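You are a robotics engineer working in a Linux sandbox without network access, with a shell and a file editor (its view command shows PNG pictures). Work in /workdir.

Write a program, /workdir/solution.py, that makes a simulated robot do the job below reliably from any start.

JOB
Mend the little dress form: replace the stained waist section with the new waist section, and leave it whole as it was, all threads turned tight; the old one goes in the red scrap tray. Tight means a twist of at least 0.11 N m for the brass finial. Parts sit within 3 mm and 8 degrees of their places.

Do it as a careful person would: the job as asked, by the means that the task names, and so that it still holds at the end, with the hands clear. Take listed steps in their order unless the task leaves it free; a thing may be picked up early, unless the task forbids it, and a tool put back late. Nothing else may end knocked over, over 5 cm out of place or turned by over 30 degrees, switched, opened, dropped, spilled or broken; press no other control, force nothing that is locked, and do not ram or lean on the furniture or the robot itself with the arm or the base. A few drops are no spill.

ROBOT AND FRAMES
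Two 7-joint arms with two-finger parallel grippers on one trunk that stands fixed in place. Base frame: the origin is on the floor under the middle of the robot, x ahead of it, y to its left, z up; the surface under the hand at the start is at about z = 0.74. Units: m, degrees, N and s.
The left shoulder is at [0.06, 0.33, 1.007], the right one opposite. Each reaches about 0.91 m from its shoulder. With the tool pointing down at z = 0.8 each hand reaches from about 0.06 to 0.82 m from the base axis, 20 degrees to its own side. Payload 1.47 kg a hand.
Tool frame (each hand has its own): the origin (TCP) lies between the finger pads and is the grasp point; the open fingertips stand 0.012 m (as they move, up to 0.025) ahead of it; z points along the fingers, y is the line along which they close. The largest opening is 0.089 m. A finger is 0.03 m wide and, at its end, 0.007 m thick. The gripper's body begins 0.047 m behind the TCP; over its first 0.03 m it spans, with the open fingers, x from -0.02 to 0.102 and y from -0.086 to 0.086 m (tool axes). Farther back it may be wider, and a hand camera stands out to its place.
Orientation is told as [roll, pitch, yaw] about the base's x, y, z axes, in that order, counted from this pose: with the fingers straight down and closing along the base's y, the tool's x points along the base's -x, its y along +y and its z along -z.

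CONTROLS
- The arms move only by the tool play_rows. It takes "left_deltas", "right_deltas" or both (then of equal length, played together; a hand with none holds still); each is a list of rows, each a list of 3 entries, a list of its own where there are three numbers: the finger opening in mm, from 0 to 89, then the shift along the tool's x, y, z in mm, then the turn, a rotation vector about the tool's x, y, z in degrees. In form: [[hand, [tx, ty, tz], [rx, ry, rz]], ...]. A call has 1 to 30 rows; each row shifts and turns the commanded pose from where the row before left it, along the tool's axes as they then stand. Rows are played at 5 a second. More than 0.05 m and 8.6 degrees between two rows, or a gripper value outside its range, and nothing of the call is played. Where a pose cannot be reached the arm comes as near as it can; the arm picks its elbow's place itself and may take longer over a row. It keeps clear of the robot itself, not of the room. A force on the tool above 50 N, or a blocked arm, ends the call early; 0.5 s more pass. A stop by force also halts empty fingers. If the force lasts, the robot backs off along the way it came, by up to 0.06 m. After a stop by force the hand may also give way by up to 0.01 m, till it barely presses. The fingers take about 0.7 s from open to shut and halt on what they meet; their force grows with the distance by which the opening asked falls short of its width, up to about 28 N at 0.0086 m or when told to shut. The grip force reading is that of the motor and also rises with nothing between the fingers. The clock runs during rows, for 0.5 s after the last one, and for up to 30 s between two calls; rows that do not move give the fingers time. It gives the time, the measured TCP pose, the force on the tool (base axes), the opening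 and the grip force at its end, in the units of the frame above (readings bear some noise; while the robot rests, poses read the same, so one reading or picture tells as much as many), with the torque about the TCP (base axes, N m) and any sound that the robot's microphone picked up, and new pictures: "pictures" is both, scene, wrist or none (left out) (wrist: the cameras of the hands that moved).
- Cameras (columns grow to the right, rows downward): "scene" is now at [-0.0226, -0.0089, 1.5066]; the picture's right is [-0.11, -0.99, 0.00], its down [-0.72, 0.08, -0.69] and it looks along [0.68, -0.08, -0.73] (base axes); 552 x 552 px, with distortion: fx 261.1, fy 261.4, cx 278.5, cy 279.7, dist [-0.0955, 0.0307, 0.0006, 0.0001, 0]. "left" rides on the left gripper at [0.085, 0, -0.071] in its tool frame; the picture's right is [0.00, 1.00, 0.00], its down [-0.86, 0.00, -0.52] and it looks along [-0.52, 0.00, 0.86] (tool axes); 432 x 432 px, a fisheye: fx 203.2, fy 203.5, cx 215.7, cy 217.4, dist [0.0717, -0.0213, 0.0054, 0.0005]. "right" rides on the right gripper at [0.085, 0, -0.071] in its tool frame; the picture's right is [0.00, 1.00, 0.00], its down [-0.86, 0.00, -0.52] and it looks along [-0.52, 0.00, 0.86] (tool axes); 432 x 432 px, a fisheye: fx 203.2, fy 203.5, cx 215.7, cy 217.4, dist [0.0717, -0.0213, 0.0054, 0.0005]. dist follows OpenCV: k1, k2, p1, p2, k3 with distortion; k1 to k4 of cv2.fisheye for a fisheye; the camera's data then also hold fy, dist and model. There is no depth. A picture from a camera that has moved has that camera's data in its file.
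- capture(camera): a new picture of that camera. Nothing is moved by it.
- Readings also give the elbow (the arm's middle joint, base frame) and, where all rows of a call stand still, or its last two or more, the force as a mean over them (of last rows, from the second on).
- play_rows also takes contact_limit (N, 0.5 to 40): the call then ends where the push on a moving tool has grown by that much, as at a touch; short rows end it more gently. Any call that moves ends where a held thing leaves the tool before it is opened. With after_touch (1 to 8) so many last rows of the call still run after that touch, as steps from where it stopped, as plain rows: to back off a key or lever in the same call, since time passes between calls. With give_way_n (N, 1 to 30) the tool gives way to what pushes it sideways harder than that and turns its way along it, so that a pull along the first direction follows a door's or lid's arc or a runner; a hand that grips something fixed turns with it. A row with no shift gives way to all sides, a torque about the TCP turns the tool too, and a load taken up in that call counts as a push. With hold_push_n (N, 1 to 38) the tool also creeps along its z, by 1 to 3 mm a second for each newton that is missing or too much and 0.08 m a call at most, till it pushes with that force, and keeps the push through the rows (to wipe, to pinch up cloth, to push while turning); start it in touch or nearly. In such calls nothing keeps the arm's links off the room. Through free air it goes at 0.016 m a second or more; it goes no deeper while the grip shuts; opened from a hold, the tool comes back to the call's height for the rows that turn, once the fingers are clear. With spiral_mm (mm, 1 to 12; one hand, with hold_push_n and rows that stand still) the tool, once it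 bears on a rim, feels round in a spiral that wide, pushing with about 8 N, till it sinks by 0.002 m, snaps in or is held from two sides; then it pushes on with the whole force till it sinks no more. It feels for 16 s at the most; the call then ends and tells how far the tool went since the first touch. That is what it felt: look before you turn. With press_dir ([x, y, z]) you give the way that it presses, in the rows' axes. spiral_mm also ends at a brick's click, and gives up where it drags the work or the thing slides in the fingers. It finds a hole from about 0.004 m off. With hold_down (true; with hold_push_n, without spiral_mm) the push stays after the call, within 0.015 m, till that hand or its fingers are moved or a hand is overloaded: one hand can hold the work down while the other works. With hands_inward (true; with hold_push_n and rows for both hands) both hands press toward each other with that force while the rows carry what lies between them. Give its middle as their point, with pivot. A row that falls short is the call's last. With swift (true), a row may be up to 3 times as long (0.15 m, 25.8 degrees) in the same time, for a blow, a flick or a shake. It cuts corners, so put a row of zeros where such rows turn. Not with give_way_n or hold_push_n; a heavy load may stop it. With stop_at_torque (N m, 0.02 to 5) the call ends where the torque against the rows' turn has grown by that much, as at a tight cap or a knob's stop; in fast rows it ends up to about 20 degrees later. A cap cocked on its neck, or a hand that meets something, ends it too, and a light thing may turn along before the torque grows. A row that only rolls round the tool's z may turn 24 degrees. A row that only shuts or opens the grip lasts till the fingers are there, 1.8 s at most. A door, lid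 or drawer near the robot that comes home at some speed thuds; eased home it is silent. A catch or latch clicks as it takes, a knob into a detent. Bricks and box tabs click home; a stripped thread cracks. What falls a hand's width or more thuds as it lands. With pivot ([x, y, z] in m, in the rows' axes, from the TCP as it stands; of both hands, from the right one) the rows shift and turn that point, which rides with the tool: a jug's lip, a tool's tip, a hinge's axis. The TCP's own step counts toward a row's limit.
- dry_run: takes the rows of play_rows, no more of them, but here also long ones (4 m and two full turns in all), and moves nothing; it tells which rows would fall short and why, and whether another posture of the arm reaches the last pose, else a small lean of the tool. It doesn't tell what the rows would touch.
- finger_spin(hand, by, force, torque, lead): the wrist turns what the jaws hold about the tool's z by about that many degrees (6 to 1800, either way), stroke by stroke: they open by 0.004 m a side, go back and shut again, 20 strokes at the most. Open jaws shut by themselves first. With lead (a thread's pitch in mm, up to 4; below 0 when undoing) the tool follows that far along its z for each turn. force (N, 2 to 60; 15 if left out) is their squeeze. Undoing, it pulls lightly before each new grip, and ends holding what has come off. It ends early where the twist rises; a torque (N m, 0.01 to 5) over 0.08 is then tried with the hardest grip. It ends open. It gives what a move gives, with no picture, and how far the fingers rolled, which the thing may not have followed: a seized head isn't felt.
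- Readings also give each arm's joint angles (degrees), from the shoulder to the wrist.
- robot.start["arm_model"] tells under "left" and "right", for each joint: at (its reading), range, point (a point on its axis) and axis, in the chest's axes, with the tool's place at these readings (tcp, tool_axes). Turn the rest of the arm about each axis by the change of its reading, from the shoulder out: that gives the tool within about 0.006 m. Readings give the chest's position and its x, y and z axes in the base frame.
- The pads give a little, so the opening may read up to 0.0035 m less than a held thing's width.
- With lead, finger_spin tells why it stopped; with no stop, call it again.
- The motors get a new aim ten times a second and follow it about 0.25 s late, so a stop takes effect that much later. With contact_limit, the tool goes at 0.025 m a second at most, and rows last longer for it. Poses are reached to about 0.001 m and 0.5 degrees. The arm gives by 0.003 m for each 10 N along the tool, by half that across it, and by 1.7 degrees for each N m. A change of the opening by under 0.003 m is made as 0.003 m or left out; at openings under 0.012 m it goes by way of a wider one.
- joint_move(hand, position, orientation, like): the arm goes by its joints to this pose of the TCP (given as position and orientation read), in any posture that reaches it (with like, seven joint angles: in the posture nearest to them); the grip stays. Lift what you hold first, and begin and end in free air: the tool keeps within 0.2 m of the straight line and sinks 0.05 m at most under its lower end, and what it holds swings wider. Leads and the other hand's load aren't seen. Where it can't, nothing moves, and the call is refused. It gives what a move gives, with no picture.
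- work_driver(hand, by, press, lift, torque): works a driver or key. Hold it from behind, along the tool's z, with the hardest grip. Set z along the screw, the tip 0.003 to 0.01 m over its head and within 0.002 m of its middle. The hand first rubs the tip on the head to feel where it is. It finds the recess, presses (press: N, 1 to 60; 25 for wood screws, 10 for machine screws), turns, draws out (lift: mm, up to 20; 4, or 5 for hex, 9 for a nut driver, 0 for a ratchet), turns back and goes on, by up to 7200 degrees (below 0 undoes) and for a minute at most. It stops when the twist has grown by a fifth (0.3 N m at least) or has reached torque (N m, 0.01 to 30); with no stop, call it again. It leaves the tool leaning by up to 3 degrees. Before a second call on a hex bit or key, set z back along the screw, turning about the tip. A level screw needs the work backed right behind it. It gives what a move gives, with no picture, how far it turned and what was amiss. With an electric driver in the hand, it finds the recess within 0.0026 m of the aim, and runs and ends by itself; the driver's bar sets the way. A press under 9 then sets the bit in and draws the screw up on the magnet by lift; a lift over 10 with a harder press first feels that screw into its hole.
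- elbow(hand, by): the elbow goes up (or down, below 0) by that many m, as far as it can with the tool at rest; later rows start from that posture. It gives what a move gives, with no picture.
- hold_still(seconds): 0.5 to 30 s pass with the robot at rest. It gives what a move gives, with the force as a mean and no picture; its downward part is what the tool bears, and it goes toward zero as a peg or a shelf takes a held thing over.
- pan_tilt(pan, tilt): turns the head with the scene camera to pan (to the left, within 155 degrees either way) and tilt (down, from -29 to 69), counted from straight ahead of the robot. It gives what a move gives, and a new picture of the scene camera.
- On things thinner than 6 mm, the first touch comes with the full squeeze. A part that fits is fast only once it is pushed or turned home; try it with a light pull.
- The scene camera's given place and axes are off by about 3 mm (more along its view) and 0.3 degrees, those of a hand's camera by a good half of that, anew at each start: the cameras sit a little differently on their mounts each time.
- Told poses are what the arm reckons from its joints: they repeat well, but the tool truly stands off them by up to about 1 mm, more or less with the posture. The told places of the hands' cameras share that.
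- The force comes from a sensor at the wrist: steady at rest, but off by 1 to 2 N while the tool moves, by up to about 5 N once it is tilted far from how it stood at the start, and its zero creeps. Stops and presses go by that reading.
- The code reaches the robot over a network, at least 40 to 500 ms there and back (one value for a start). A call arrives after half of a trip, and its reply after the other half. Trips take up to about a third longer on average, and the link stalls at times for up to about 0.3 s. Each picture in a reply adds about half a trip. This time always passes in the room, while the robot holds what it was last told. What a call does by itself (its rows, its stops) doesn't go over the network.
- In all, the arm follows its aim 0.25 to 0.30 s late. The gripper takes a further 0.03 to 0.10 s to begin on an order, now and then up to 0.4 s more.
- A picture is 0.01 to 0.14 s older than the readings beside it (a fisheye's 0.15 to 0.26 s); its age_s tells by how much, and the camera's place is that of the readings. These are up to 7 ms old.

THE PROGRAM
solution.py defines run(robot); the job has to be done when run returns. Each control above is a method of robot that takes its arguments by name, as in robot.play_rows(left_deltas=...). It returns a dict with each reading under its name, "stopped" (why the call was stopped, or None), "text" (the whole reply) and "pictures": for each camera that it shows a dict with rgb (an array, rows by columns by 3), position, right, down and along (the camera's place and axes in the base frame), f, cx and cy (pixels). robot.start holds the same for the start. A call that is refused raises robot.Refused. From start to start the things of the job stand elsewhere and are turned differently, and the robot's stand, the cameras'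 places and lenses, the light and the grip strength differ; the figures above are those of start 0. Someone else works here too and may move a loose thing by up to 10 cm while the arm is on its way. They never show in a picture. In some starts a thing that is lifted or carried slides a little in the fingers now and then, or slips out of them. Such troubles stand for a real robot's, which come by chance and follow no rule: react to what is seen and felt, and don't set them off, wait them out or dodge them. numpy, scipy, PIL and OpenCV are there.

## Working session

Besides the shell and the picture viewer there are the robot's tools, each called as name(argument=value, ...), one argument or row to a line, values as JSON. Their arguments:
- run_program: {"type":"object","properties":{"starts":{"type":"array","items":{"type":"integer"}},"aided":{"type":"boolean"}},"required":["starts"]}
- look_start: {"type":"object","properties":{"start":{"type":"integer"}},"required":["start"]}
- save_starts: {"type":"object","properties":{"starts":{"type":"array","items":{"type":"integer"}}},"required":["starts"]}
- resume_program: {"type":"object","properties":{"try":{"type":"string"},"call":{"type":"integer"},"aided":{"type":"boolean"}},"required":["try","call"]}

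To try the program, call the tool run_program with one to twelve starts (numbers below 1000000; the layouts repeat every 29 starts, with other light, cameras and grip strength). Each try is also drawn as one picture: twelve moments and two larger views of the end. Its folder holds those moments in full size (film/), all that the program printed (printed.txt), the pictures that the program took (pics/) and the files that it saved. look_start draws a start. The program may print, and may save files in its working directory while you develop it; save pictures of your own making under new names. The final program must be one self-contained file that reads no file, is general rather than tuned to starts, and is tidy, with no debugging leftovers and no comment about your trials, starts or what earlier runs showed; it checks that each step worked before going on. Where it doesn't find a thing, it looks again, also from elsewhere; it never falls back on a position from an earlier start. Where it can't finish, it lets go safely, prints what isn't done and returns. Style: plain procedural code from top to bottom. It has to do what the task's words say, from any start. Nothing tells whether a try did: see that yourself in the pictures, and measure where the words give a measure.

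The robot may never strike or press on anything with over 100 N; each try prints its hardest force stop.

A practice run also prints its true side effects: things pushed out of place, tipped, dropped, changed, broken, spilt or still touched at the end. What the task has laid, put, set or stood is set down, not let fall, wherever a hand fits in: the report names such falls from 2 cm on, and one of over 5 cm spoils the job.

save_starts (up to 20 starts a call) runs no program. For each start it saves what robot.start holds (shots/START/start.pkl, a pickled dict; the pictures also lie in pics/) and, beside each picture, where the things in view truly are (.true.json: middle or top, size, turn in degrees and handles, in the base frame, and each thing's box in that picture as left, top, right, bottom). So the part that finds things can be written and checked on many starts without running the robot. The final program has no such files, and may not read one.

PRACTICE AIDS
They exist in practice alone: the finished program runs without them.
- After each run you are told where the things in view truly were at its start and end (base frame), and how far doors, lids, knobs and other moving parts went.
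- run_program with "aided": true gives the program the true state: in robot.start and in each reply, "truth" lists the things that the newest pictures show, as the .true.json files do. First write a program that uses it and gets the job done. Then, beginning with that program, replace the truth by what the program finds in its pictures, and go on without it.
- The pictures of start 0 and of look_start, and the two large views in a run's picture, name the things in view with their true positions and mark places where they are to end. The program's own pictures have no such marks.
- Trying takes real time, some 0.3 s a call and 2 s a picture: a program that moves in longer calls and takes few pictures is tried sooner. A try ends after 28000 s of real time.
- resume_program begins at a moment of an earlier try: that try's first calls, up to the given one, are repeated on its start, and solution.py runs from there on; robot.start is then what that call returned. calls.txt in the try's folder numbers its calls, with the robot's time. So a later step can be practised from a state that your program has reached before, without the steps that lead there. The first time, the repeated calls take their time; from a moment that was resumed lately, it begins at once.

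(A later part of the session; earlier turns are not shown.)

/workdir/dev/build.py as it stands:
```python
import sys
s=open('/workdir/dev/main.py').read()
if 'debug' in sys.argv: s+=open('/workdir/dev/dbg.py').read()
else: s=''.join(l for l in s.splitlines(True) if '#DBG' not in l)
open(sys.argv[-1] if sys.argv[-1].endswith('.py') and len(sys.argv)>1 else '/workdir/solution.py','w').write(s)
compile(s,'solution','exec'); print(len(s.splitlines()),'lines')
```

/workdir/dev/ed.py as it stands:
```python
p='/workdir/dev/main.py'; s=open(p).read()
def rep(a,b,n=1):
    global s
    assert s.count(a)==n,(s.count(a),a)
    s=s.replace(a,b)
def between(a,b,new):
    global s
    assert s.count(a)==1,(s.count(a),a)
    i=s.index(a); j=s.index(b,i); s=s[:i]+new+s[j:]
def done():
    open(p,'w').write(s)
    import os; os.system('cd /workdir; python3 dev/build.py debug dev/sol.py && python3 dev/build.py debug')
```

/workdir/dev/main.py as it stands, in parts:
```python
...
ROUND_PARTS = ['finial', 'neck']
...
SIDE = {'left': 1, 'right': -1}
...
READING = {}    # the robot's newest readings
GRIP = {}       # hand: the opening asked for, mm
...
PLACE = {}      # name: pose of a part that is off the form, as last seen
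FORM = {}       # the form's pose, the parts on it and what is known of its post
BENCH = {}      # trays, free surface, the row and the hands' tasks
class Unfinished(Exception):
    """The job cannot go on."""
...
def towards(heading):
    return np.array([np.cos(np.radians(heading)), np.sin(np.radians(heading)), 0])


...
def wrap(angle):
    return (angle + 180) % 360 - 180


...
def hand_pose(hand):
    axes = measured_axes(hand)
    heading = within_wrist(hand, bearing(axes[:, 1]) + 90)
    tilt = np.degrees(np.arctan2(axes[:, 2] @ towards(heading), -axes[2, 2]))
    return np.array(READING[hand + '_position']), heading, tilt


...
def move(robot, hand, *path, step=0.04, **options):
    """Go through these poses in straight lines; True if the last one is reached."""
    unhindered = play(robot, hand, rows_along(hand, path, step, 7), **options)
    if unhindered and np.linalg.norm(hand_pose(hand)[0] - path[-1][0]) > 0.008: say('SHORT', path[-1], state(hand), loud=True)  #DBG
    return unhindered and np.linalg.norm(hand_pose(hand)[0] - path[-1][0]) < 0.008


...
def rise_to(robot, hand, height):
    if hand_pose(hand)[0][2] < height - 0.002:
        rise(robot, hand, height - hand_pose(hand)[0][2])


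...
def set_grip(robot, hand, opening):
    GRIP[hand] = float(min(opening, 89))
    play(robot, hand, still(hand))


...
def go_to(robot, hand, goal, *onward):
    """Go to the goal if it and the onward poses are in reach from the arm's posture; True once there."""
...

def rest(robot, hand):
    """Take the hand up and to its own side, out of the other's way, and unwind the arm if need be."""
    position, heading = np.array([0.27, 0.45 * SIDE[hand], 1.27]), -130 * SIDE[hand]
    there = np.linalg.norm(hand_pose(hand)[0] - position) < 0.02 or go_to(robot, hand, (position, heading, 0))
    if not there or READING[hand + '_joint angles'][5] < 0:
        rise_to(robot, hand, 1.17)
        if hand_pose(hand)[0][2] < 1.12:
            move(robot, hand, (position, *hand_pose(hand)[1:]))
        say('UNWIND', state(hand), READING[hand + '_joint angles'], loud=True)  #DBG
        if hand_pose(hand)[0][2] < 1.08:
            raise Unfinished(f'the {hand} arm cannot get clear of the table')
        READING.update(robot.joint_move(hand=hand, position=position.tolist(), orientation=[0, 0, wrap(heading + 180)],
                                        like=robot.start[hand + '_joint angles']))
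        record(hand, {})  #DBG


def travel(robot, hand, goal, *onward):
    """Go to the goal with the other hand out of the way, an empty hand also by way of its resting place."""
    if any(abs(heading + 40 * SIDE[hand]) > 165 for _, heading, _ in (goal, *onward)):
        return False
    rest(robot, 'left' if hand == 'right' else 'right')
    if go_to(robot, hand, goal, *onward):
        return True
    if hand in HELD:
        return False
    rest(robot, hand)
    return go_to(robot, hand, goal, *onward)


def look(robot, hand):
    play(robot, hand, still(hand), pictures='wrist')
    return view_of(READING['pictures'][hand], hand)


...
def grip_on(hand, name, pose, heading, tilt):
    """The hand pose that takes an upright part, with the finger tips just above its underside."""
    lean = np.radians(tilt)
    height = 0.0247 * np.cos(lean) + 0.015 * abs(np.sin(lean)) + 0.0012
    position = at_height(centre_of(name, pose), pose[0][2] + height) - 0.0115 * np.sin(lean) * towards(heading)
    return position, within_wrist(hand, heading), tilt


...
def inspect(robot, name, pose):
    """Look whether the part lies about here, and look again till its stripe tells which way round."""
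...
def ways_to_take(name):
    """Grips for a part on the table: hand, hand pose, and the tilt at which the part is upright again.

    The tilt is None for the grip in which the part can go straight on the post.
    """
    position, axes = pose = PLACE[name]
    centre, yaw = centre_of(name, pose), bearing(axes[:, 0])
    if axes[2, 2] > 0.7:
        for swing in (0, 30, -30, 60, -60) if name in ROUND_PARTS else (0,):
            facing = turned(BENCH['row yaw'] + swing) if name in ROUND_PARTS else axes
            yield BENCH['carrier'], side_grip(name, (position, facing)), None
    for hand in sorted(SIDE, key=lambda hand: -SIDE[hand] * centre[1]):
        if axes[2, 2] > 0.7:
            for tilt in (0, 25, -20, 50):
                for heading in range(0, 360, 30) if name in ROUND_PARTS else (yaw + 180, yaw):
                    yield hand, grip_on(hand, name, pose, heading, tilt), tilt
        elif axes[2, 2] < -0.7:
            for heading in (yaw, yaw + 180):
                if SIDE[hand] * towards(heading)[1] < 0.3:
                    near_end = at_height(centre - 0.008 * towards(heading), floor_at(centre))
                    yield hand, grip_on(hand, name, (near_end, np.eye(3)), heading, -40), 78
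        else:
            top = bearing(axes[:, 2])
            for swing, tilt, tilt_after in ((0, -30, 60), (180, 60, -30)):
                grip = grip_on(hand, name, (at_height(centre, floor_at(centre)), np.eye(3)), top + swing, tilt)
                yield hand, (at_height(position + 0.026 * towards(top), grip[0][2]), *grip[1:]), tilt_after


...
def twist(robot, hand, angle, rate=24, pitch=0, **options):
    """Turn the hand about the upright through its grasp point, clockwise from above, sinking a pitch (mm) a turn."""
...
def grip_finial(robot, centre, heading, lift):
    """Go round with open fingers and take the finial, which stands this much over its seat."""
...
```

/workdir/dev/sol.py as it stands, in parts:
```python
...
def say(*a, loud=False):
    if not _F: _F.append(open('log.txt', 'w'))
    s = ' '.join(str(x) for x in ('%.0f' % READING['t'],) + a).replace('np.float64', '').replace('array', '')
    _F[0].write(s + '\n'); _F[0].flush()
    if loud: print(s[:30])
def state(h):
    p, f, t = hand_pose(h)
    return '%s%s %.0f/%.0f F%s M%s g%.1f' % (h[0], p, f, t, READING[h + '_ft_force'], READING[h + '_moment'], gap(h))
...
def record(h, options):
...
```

```bash
cd /workdir && for r in runs/024_* runs/035_*; do echo "$r: $(grep -E 'strokes' $r/log.txt | cut -c1-30)"; grep -E ' tighten' $r/log.txt | cut -c1-170; done; for n in 40 44; do grep -E ' screw | tighten| centre' runs/035_start$n/log.txt | tail -12 | cut -c1-170; done
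```

```text
runs/024_start13: 12 strokes 0 120 -21.910170237
runs/024_start18: 16 strokes 0 120 -16.137274949
runs/024_start19: 14 strokes 0 120 -17.016640067
runs/024_start20: 15 strokes 0 120 -18.817942229
runs/024_start21: 14 strokes 0 120 -29.503184692
runs/024_start22: 11 strokes 0 120 -27.998220279
runs/024_start23: 14 strokes 0 120 36.6727007784
runs/024_start24: 18 strokes 0 120 -22.053843241
runs/024_start25: 10 strokes 0 120 27.4567032034
runs/024_start26: 14 strokes 0 120 -30.192820690
runs/024_start27: 14 strokes 0 120 -22.352504294
runs/024_start28: 12 strokes 0 120 -30.815627442
runs/035_start29: 24 strokes 0 120 -31.548898065
890 tighten [0.   0.1  0.13 0.17 0.26] l[0.5859 0.0078 0.9975] -15/0 F[-1.1, -1.1, 3.2] M[0.13, -0.12, 0.28] g27.5
runs/035_start30: 21 strokes 0 120 -31.284031479
780 tighten [0.   0.07 0.11 0.09 0.16 0.2  0.3 ] l[0.5599 0.0288 0.9973] -27/0 F[0.1, 0.1, 2.7] M[0.05, 0.12, 0.3] g27.2
runs/035_start31: 26 strokes 0 120 37.4443150057
765 tighten [0.   0.1  0.1  0.16 0.1  0.01 0.18 0.24] r[ 0.4709 -0.0196  0.9971] 36/-0 F[-1.6, -0.3, 4.0] M[-0.06, -0.12, 0.23] g27.3
runs/035_start33: 23 strokes 0 120 -19.856089085
855 tighten [0.   0.01 0.11 0.13 0.19 0.22] l[0.6175 0.1277 0.9961] -9/0 F[0.2, -0.4, 2.9] M[-0.01, 0.02, 0.19] g27.3
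runs/035_start34: 25 strokes 0 120 -22.350962178
983 tighten [0.   0.06 0.08 0.13 0.15 0.19 0.23] l[0.5193 0.1385 0.9978] -18/0 F[-1.9, 1.8, 2.7] M[-0.16, 0.01, 0.23] g27.3
runs/035_start35: 23 strokes 0 120 -15.274085020
848 tighten [ 0.    0.08  0.1   0.05 -0.04  0.12  0.13  0.25] l[0.6323 0.1769 0.9971] -17/0 F[-0.8, 2.6, 2.4] M[-0.01, 0.02, 0.25] g27.2
runs/035_start39: 26 strokes 0 120 -20.267298089
976 tighten [0.   0.09 0.1  0.18 0.2  0.17] l[0.5842 0.1353 0.9973] -10/0 F[0.4, -0.3, 3.5] M[-0.2, -0.11, 0.16] g28.0
runs/035_start40: 32 strokes 20 55 26.9065479464
1141 tighten [0.   0.09 0.13 0.18 0.15 0.06 0.06 0.11 0.26] r[ 0.6664 -0.0226  0.9999] 19/20 F[-1.1, -2.0, 3.6] M[0.15, 0.05, 0.32] g27.5
runs/035_start41: 20 strokes 0 120 -19.831187151
773 tighten [0.   0.1  0.11 0.15 0.19 0.25] l[0.6453 0.1207 0.9978] -9/0 F[-0.4, -1.0, 4.3] M[0.04, 0.21, 0.22] g27.7
runs/035_start44: 30 strokes 20 55 -13.476024955
1082 tighten [0.   0.21] l[0.719  0.1725 1.0021] 21/20 F[0.0, -0.2, 3.4] M[0.02, -0.01, 0.2] g27.7
runs/035_start45: 21 strokes 0 120 -20.995144130
898 tighten [0.   0.12 0.16 0.21] l[0.6372 0.1103 0.9983] 2/0 F[-2.5, 1.3, 3.7] M[-0.03, -0.03, 0.21] g27.2
runs/035_start46: 21 strokes 0 120 -14.413853023
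1015 screw 2.3 True r[ 0.6672 -0.0232  1.003 ] -28/20 F[0.2, -2.3, 0.0] M[0.08, -0.05, 0.03] g28.0 
1028 screw 2.0 True r[ 0.6664 -0.0227  1.0025] -28/20 F[0.4, -2.4, 0.0] M[0.06, 0.0, 0.03] g27.5 
1041 screw 1.7 True r[ 0.6667 -0.0231  1.0024] -28/20 F[0.4, -0.8, 0.4] M[0.13, 0.03, 0.02] g27.5 
1052 screw 1.4 True r[ 0.6671 -0.0233  1.0021] -28/20 F[1.8, -1.6, 0.1] M[0.08, 0.05, 0.04] g27.5 
1064 screw 1.1 True r[ 0.6668 -0.023   1.0016] -28/20 F[0.2, -2.5, 0.3] M[0.06, 0.02, 0.02] g27.5 
1075 screw 0.8 True r[ 0.6671 -0.0228  1.0015] -28/20 F[0.3, -3.0, 0.0] M[0.1, -0.02, 0.04] g27.2 
1088 screw 0.5 True r[ 0.6662 -0.0227  1.0012] -28/20 F[1.8, -1.1, 0.0] M[0.15, -0.05, 0.02] g27.5 
1101 screw 0.1 True r[ 0.6664 -0.0223  1.0006] -28/20 F[-2.4, -1.1, 0.3] M[0.1, 0.01, 0.04] g27.5 
1111 screw -0.2 True r[ 0.6668 -0.0227  1.0013] -28/20 F[-0.2, -0.9, 0.2] M[0.07, 0.02, 0.02] g27.2 
1121 screw -0.4 False r[ 0.6661 -0.0227  1.0019] 10/20 F[-1.3, -0.5, 0.3] M[0.11, 0.03, -0.07] g27.5 
1141 tighten [0.   0.09 0.13 0.18 0.15 0.06 0.06 0.11 0.26] r[ 0.6664 -0.0226  0.9999] 19/20 F[-1.1, -2.0, 3.6] M[0.15, 0.05, 0.32] g27.5
1160 centre [ 0.6666 -0.0225  0.0019  0.0011] 
968 screw 3.1 True l[0.7191 0.1725 1.0033] -68/20 F[1.9, 2.3, 0.4] M[-0.03, -0.01, -0.05] g28.1 
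978 screw 2.8 True l[0.7192 0.1725 1.0038] -69/20 F[2.1, 1.2, 0.3] M[0.02, 0.01, -0.05] g28.1 
988 screw 2.5 True l[0.7193 0.1727 1.0035] -69/21 F[1.0, 2.8, 0.2] M[-0.04, -0.05, -0.01] g28.1 
1000 screw 2.1 True l[0.7195 0.1719 1.003 ] -68/20 F[1.9, 1.0, 0.8] M[-0.01, 0.0, -0.04] g28.1 
1010 screw 1.8 True l[0.7195 0.1722 1.0023] -69/20 F[2.3, 1.5, 0.5] M[-0.03, -0.01, -0.03] g28.1 
1022 screw 1.5 True l[0.7194 0.1724 1.0014] -69/20 F[2.2, 0.6, 0.2] M[0.0, 0.02, -0.04] g28.1 
1036 screw 1.2 True l[0.7191 0.1726 1.0019] -69/21 F[1.8, -0.8, 1.2] M[-0.05, -0.06, 0.02] g27.7 
1046 screw 0.9 True l[0.7199 0.1715 1.0012] -68/20 F[1.4, -1.3, 0.4] M[-0.09, -0.01, -0.06] g27.7 
1060 screw 0.6 True l[0.7192 0.172  1.0019] -68/20 F[2.3, 0.6, 1.0] M[-0.04, 0.05, -0.05] g27.3 
1069 screw 0.4 False l[0.7182 0.1721 1.0011] -36/20 F[0.9, 1.7, 0.2] M[-0.08, 0.1, -0.11] g27.7 
1082 tighten [0.   0.21] l[0.719  0.1725 1.0021] 21/20 F[0.0, -0.2, 3.4] M[0.02, -0.01, 0.2] g27.7
1101 centre [ 0.719   0.173  -0.0002  0.0009] 
```

```bash
cd /workdir && cat > dev/p1.py <<'EOF'
from ed import *
between('def rest(robot, hand):', 'def travel(', '''def unwind(robot, hand, position, heading):
    """Swing the arm into a posture like its first one; False if it finds no way from here."""
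    say('UNWIND', state(hand), READING[hand + '_joint angles'], loud=True)  #DBG
    try:
        READING.update(robot.joint_move(hand=hand, position=position.tolist(), orientation=[0, 0, wrap(heading + 180)],
                                        like=robot.start[hand + '_joint angles']))
    except robot.Refused:
        say('NO WAY', loud=True)  #DBG
        return False
    record(hand, {})  #DBG
    return True


def rest(robot, hand):
    """Take the hand up and to its own side, out of the other's way, and unwind the arm if need be."""
    position, heading = np.array([0.27, 0.45 * SIDE[hand], 1.27]), -130 * SIDE[hand]
    there = np.linalg.norm(hand_pose(hand)[0] - position) < 0.02 or go_to(robot, hand, (position, heading, 0))
    if there and READING[hand + '_joint angles'][5] >= 0:
        return
    rise_to(robot, hand, 1.17)
    for share in (0, 0.2, 0.3, 0.5, 1, 1):
        if hand_pose(hand)[0][2] > 1.11 and unwind(robot, hand, position, heading):
            return
        _, wound, tilt = hand_pose(hand)
        move(robot, hand, (position, wound + share * (heading - wound), tilt - share * tilt))
    if np.linalg.norm(hand_pose(hand)[0] - position) > 0.1:
        raise Unfinished(f'the {hand} arm cannot get clear of the table')


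''')
rep('''            for tilt in (0, 25, -20, 50):
                for heading in range(0, 360, 30) if name in ROUND_PARTS else (yaw + 180, yaw):
                    yield hand, grip_on(hand, name, pose, heading, tilt), tilt
''','''            inward_first = sorted((yaw, yaw + 180), key=lambda heading: SIDE[hand] * towards(heading)[1])
            for tilt in (0, 25, -20, 50):
                for heading in range(0, 360, 30) if name in ROUND_PARTS else inward_first:
                    yield hand, grip_on(hand, name, pose, heading, tilt), tilt
''')
done()
EOF
cd dev && python3 p1.py; cd ..; cat > dev/x3.py <<'EOF'

def go(robot):
    hand = BENCH['turner']
    centre = FORM['centre'] if 'centre' in FORM else hand_pose(hand)[0].copy()
    def rel(m0):
        m = READING[hand + '_moment'][2] - m0
        look(robot, hand)
        t, f = _TRUTH['brass finial'], _TRUTH['dress form foot']
        return '%.0f/%.0f/%.0f:%.2f,%.2f' % (hand_pose(hand)[1], wrap(t['yaw'] - f['yaw']), f['yaw'], m, READING[hand + '_moment'][2] - m0)
    set_grip(robot, hand, 42)
    m0 = READING[hand + '_moment'][2]
    print('open', rel(m0))
    grip_finial(robot, centre, BENCH['middle'] - 40, 0)
    twist(robot, hand, 0, hold_push_n=4)
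    out = [rel(m0)]
    for k in range(18):
        twist(robot, hand, -4, rate=2.1, hold_push_n=4)
        out.append(rel(m0))
    print('undo', ' '.join(out))
    set_grip(robot, hand, 42)
    print(rel(m0))
EOF
python3 dev/res.py dev/x3.py 035_start40:1141.5 035_start44:1082.5; grep -n -A3 -B3 -E ' 114[01]\.' runs/035_start40/calls.txt | head -20;  grep -n -A3 -B3 -E ' 108[12]\.' runs/035_start44/calls.txt | head
```

```text
1365 lines
1365 lines
035_start40 t 1140.6 call ['613', '1140.6', 's', 'play_rows']
035_start44 t 1083.0 call ['556', '1083.0', 's', 'play_rows']
610-610 1137.0 s play_rows
611-611 1138.2 s play_rows
612-612 1139.4 s play_rows
613:613 1140.6 s play_rows
614-614 1142.5 s play_rows
615-615 1143.9 s play_rows
616-616 1144.2 s dry_run
552-552 1076.9 s play_rows
553-553 1078.1 s play_rows
554-554 1080.5 s play_rows
555:555 1081.8 s play_rows
556-556 1083.0 s play_rows
557-557 1084.5 s play_rows
558-558 1084.9 s dry_run
```

resume_program(
  try="035_start40",
  call=613,
  aided=true,
)

```text
start 40: the program ran to its end; ended at 1198 s after 46 calls; force stops 0; side effects: none; picture: runs/036_start40/film.png
truly, at the start (base frame, m): dress form foot middle [0.665, -0.023, 0.86], turned -74.0 degrees; seat section middle [0.668, -0.022, 0.806], turned -74.0 degrees; hip section middle [0.667, -0.022, 0.828], turned -74.0 degrees; new waist section middle [0.58, 0.143, 0.755], turned -86.0 degrees; rib section middle [0.663, -0.024, 0.872], turned -74.0 degrees; bust section middle [0.661, -0.024, 0.894], turned -74.0 degrees; chest section middle [0.662, -0.024, 0.916], turned -74.0 degrees; shoulder section middle [0.666, -0.023, 0.938], turned -74.0 degrees; neck block middle [0.665, -0.023, 0.959], turned -74.0 degrees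; brass finial middle [0.665, -0.023, 0.986], turned -74.0 degrees; stained waist section middle [0.666, -0.023, 0.85], turned -74.0 degrees; red scrap tray top [0.486, -0.202, 0.744], turned -109.0 degrees
truly, at the end (base frame, m): dress form foot middle [0.667, -0.022, 0.86], turned -72.0 degrees; seat section middle [0.669, -0.022, 0.806], turned -73.0 degrees; hip section middle [0.669, -0.022, 0.828], turned -73.0 degrees; new waist section middle [0.667, -0.023, 0.85], turned -72.0 degrees; rib section middle [0.664, -0.023, 0.872], turned -71.0 degrees; bust section middle [0.662, -0.024, 0.894], turned -70.0 degrees; chest section middle [0.663, -0.023, 0.916], turned -71.0 degrees; shoulder section middle [0.667, -0.022, 0.938], turned -71.0 degrees; neck block middle [0.667, -0.022, 0.959], turned -70.0 degrees; brass finial middle [0.667, -0.022, 0.986], turned 53.0 degrees; stained waist section middle [0.487, -0.2, 0.755], turned -43.0 degrees; red scrap tray top [0.486, -0.203, 0.744], turned -109.0 degrees; green spares tray middle [0.579, 0.143, 0.746], turned -86.0 degrees; red scrap tray middle [0.486, -0.203, 0.752], turned -109.0 degrees; leaflet middle [0.93, -0.28, 0.873], turned -90.0 degrees
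open 19/55/-72:0.00,0.00
undo -13/55/-72:0.00,0.00 -10/57/-72:-0.23,-0.14 -5/61/-72:-0.18,-0.09 -1/65/-72:-0.16,-0.08 3/69/-72:-0.14,-0.05 7/73/-72:-0.12,-0.02 11/77/-72:-0.08,-0.04 15/81/-72:-0.06,-0.03 19/85/-72:-0.07,-0.04 23/89/-72:-0.04,-0.04 27/93/-72:-0.02,0.00 31/97/-72:-0.03,-0.02 35/101/-72:-0.03,-0.02 39/105/-72:-0.03,-0.02 43/109/-72:-0.05,-0.04 47/113/-72:-0.06,-0.06 51/117/-72:-0.03,-0.03 55/121/-72:-0.05,-0.04 59/125/-72:-0.04,-0.04
59/125/-72:-0.02,-0.02
```

resume_program(
  try="035_start44",
  call=556,
  aided=true,
)

```text
start 44: the program ran to its end; ended at 1143 s after 46 calls; force stops 0; side effects: none; picture: runs/037_start44/film.png
truly, at the start (base frame, m): dress form foot middle [0.72, 0.172, 0.86], turned -112.0 degrees; seat section middle [0.722, 0.171, 0.806], turned -112.0 degrees; hip section middle [0.722, 0.172, 0.828], turned -112.0 degrees; new waist section middle [0.588, 0.337, 0.755], turned -90.0 degrees; rib section middle [0.717, 0.173, 0.872], turned -112.0 degrees; bust section middle [0.716, 0.174, 0.894], turned -112.0 degrees; chest section middle [0.717, 0.174, 0.916], turned -112.0 degrees; shoulder section middle [0.72, 0.172, 0.938], turned -112.0 degrees; neck block middle [0.72, 0.172, 0.959], turned -112.0 degrees; brass finial middle [0.72, 0.172, 0.986], turned -112.0 degrees; stained waist section middle [0.72, 0.172, 0.85], turned -112.0 degrees; red scrap tray top [0.525, 0.049, 0.744], turned -108.0 degrees
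truly, at the end (base frame, m): dress form foot middle [0.718, 0.173, 0.86], turned -110.0 degrees; seat section middle [0.72, 0.172, 0.806], turned -111.0 degrees; hip section middle [0.72, 0.172, 0.828], turned -111.0 degrees; new waist section middle [0.718, 0.173, 0.85], turned -110.0 degrees; rib section middle [0.715, 0.174, 0.872], turned -110.0 degrees; bust section middle [0.713, 0.175, 0.894], turned -110.0 degrees; chest section middle [0.714, 0.174, 0.916], turned -110.0 degrees; shoulder section middle [0.718, 0.173, 0.938], turned -110.0 degrees; neck block middle [0.718, 0.173, 0.959], turned -107.0 degrees; brass finial middle [0.718, 0.173, 0.986], turned -18.0 degrees; stained waist section middle [0.523, 0.049, 0.755], turned -109.0 degrees; red scrap tray top [0.526, 0.05, 0.744], turned -108.0 degrees; green spares tray middle [0.588, 0.337, 0.746], turned -90.0 degrees; red scrap tray middle [0.526, 0.05, 0.752], turned -108.0 degrees; leaflet middle [0.983, -0.091, 0.873], turned -90.0 degrees
open 21/34/-112:0.00,0.01
undo -53/34/-112:-0.01,-0.02 -50/34/-112:-0.12,-0.09 -45/34/-112:-0.12,-0.08 -42/35/-112:-0.16,-0.10 -38/38/-112:-0.19,-0.12 -34/41/-111:-0.13,-0.09 -30/45/-111:-0.13,-0.08 -25/49/-111:-0.13,-0.09 -22/52/-110:-0.11,-0.07 -18/55/-110:-0.07,-0.04 -14/59/-110:-0.06,-0.05 -9/64/-110:-0.06,-0.04 -5/68/-110:-0.08,-0.06 -1/72/-110:-0.05,-0.03 3/75/-110:-0.04,-0.02 6/79/-110:-0.06,-0.03 11/83/-110:-0.04,-0.04 15/88/-110:-0.04,-0.01 19/92/-110:-0.04,-0.04
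19/92/-110:-0.01,0.00
```

```bash
cd /workdir && grep -n "def unwind" dev/main.py && cat > dev/x4.py <<'EOF'

def go(robot):
    GRIP['left'] = 89.0
    rest(robot, 'left')
    print(state('left'), READING['left_joint angles'])
    print(inspect(robot, 'new waist', PLACE['new waist']))
EOF
python3 dev/res.py dev/x4.py 035_start46:388.9
```

```text
542:def unwind(robot, hand, position, heading):
035_start46 t 388.9 call ['240', '388.9', 's', 'play_rows']
```

resume_program(
  try="035_start46",
  call=240,
)

```text
start 46: the program ran to its end; ended at 404 s after 6 calls; force stops 0; side effects: none; picture: runs/038_start46/film.png
truly, at the start (base frame, m): dress form foot middle [0.662, 0.176, 0.86], turned -80.0 degrees; seat section middle [0.664, 0.176, 0.806], turned -80.0 degrees; hip section middle [0.664, 0.176, 0.828], turned -80.0 degrees; new waist section middle [0.533, 0.365, 0.755], turned -91.0 degrees; rib section middle [0.659, 0.175, 0.872], turned -80.0 degrees; bust section middle [0.657, 0.175, 0.894], turned -80.0 degrees; chest section middle [0.658, 0.175, 0.916], turned -80.0 degrees; shoulder section middle [0.662, 0.176, 0.938], turned -80.0 degrees; neck block middle [0.662, 0.176, 0.959], turned -80.0 degrees; brass finial middle [0.662, 0.176, 0.986], turned -80.0 degrees; stained waist section middle [0.662, 0.176, 0.85], turned -80.0 degrees; red scrap tray top [0.499, 0.026, 0.744], turned -79.0 degrees; green spares tray middle [0.533, 0.365, 0.746], turned -91.0 degrees; red scrap tray middle [0.499, 0.026, 0.752], turned -79.0 degrees
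truly, at the end (base frame, m): dress form foot middle [0.662, 0.176, 0.86], turned -80.0 degrees; seat section middle [0.664, 0.176, 0.806], turned -80.0 degrees; hip section middle [0.664, 0.176, 0.828], turned -80.0 degrees; new waist section middle [0.338, 0.204, 0.751], turned -90.0 degrees; rib section middle [0.337, 0.11, 0.751], turned -90.0 degrees; bust section middle [0.337, 0.011, 0.751], turned -90.0 degrees; chest section middle [0.336, -0.095, 0.751], turned -90.0 degrees; shoulder section middle [0.336, -0.205, 0.751], turned -90.0 degrees; neck block middle [0.336, -0.29, 0.75], turned -90.0 degrees; brass finial middle [0.336, -0.36, 0.757], turned -61.0 degrees; stained waist section middle [0.498, 0.025, 0.755], turned -75.0 degrees; red scrap tray top [0.5, 0.025, 0.744], turned -79.0 degrees; red scrap tray middle [0.5, 0.025, 0.752], turned -79.0 degrees; green spares tray middle [0.533, 0.365, 0.746], turned -91.0 degrees
394 SHORT (([0.3374, 0.204 , 1
394 UNWIND l[0.3382 0.2047 1.1
l[0.2695 0.45   1.2699] -130/-0 F[0.4, -0.2, 0.1] M[0.04, 0.06, -0.01] g88.9 [-17.6, -30.4, -6.2, 92.0, -3.3, 118.0, -154.4]
True
```

```bash
cd /workdir && cat > dev/x4.py <<'EOF'

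class Fake:
    def __init__(self, robot, n): self.r, self.n = robot, n
    def __getattr__(self, k): return getattr(self.r, k)
    def joint_move(self, **kw):
        print(state('left')[:40], READING['left_joint angles'])
        if self.n > 0:
            self.n -= 1
            raise self.r.Refused('no way')
        return self.r.joint_move(**kw)

def go(robot):
    GRIP['left'] = 89.0
    rest(Fake(robot, 5), 'left')
    print(state('left'), READING['left_joint angles'])
    print(inspect(robot, 'new waist', PLACE['new waist']))
EOF
python3 dev/res.py dev/x4.py 035_start46:388.9
```

```text
035_start46 t 388.9 call ['240', '388.9', 's', 'play_rows']
```

resume_program(
  try="035_start46",
  call=240,
)

```text
start 46: the program ran to its end; ended at 413 s after 12 calls; force stops 0; side effects: none; picture: runs/039_start46/film.png
truly, at the start (base frame, m): dress form foot middle [0.662, 0.176, 0.86], turned -80.0 degrees; seat section middle [0.664, 0.176, 0.806], turned -80.0 degrees; hip section middle [0.664, 0.176, 0.828], turned -80.0 degrees; new waist section middle [0.533, 0.365, 0.755], turned -91.0 degrees; rib section middle [0.659, 0.175, 0.872], turned -80.0 degrees; bust section middle [0.657, 0.175, 0.894], turned -80.0 degrees; chest section middle [0.658, 0.175, 0.916], turned -80.0 degrees; shoulder section middle [0.662, 0.176, 0.938], turned -80.0 degrees; neck block middle [0.662, 0.176, 0.959], turned -80.0 degrees; brass finial middle [0.662, 0.176, 0.986], turned -80.0 degrees; stained waist section middle [0.662, 0.176, 0.85], turned -80.0 degrees; red scrap tray top [0.499, 0.026, 0.744], turned -79.0 degrees; green spares tray middle [0.533, 0.365, 0.746], turned -91.0 degrees; red scrap tray middle [0.499, 0.026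, 0.752], turned -79.0 degrees
truly, at the end (base frame, m): dress form foot middle [0.662, 0.176, 0.86], turned -80.0 degrees; seat section middle [0.664, 0.176, 0.806], turned -80.0 degrees; hip section middle [0.664, 0.176, 0.828], turned -80.0 degrees; new waist section middle [0.338, 0.204, 0.751], turned -90.0 degrees; rib section middle [0.337, 0.11, 0.751], turned -90.0 degrees; bust section middle [0.337, 0.011, 0.751], turned -90.0 degrees; chest section middle [0.336, -0.095, 0.751], turned -90.0 degrees; shoulder section middle [0.336, -0.205, 0.751], turned -90.0 degrees; neck block middle [0.336, -0.29, 0.75], turned -90.0 degrees; brass finial middle [0.336, -0.36, 0.757], turned -61.0 degrees; stained waist section middle [0.498, 0.025, 0.755], turned -75.0 degrees; red scrap tray top [0.5, 0.025, 0.744], turned -79.0 degrees; red scrap tray middle [0.5, 0.025, 0.752], turned -79.0 degrees; green spares tray middle [0.533, 0.365, 0.746], turned -91.0 degrees
394 SHORT (([0.3374, 0.204 , 1
394 UNWIND l[0.3385 0.2044 1.1
l[0.3385 0.2044 1.1596] 90/-0 F[0.5, -0. [-77.5, 4.8, 107.6, 86.6, 175.4, -94.8, -60.5]
394 NO WAY
394 SHORT (([0.27, 0.45, 1.27]
394 UNWIND l[0.3359 0.2129 1.1
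l[0.3359 0.2129 1.1616] 90/-0 F[0.3, -0. [-89.6, 5.6, 118.9, 87.6, 175.2, -94.9, -61.3]
394 NO WAY
396 SHORT (([0.27, 0.45, 1.27]
396 UNWIND l[0.3331 0.2216 1.1
l[0.3331 0.2216 1.1633] 88/-1 F[0.5, -0. [-102.8, 6.6, 130.9, 88.8, 175.2, -94.5, -63.9]
396 NO WAY
396 SHORT (([0.27, 0.45, 1.27]
396 UNWIND l[0.3312 0.2293 1.1
l[0.3312 0.2293 1.1645] 86/-1 F[0.6, -0. [-109.1, 7.1, 135.9, 89.5, 175.3, -94.7, -67.2]
396 NO WAY
397 SHORT (([0.27, 0.45, 1.27]
397 UNWIND l[0.33   0.2334 1.1
l[0.33   0.2334 1.1649] 85/-1 F[0.4, -0. [-108.7, 7.9, 135.7, 90.0, 174.6, -94.7, -68.6]
397 NO WAY
399 SHORT (([0.27, 0.45, 1.27]
399 UNWIND l[0.3327 0.2309 1.1
l[0.3327 0.2309 1.1664] 74/-0 F[0.5, -0. [-112.7, 6.7, 138.5, 89.1, 175.6, -94.7, -80.2]
l[0.2698 0.4498 1.2699] -130/0 F[0.7, -0.1, 0.1] M[0.03, 0.09, -0.01] g88.9 [-16.9, -30.1, -6.5, 91.7, -3.5, 118.3, -154.3]
True
```

```bash
cd /workdir && python3 dev/build.py debug
```

```text
1365 lines
```

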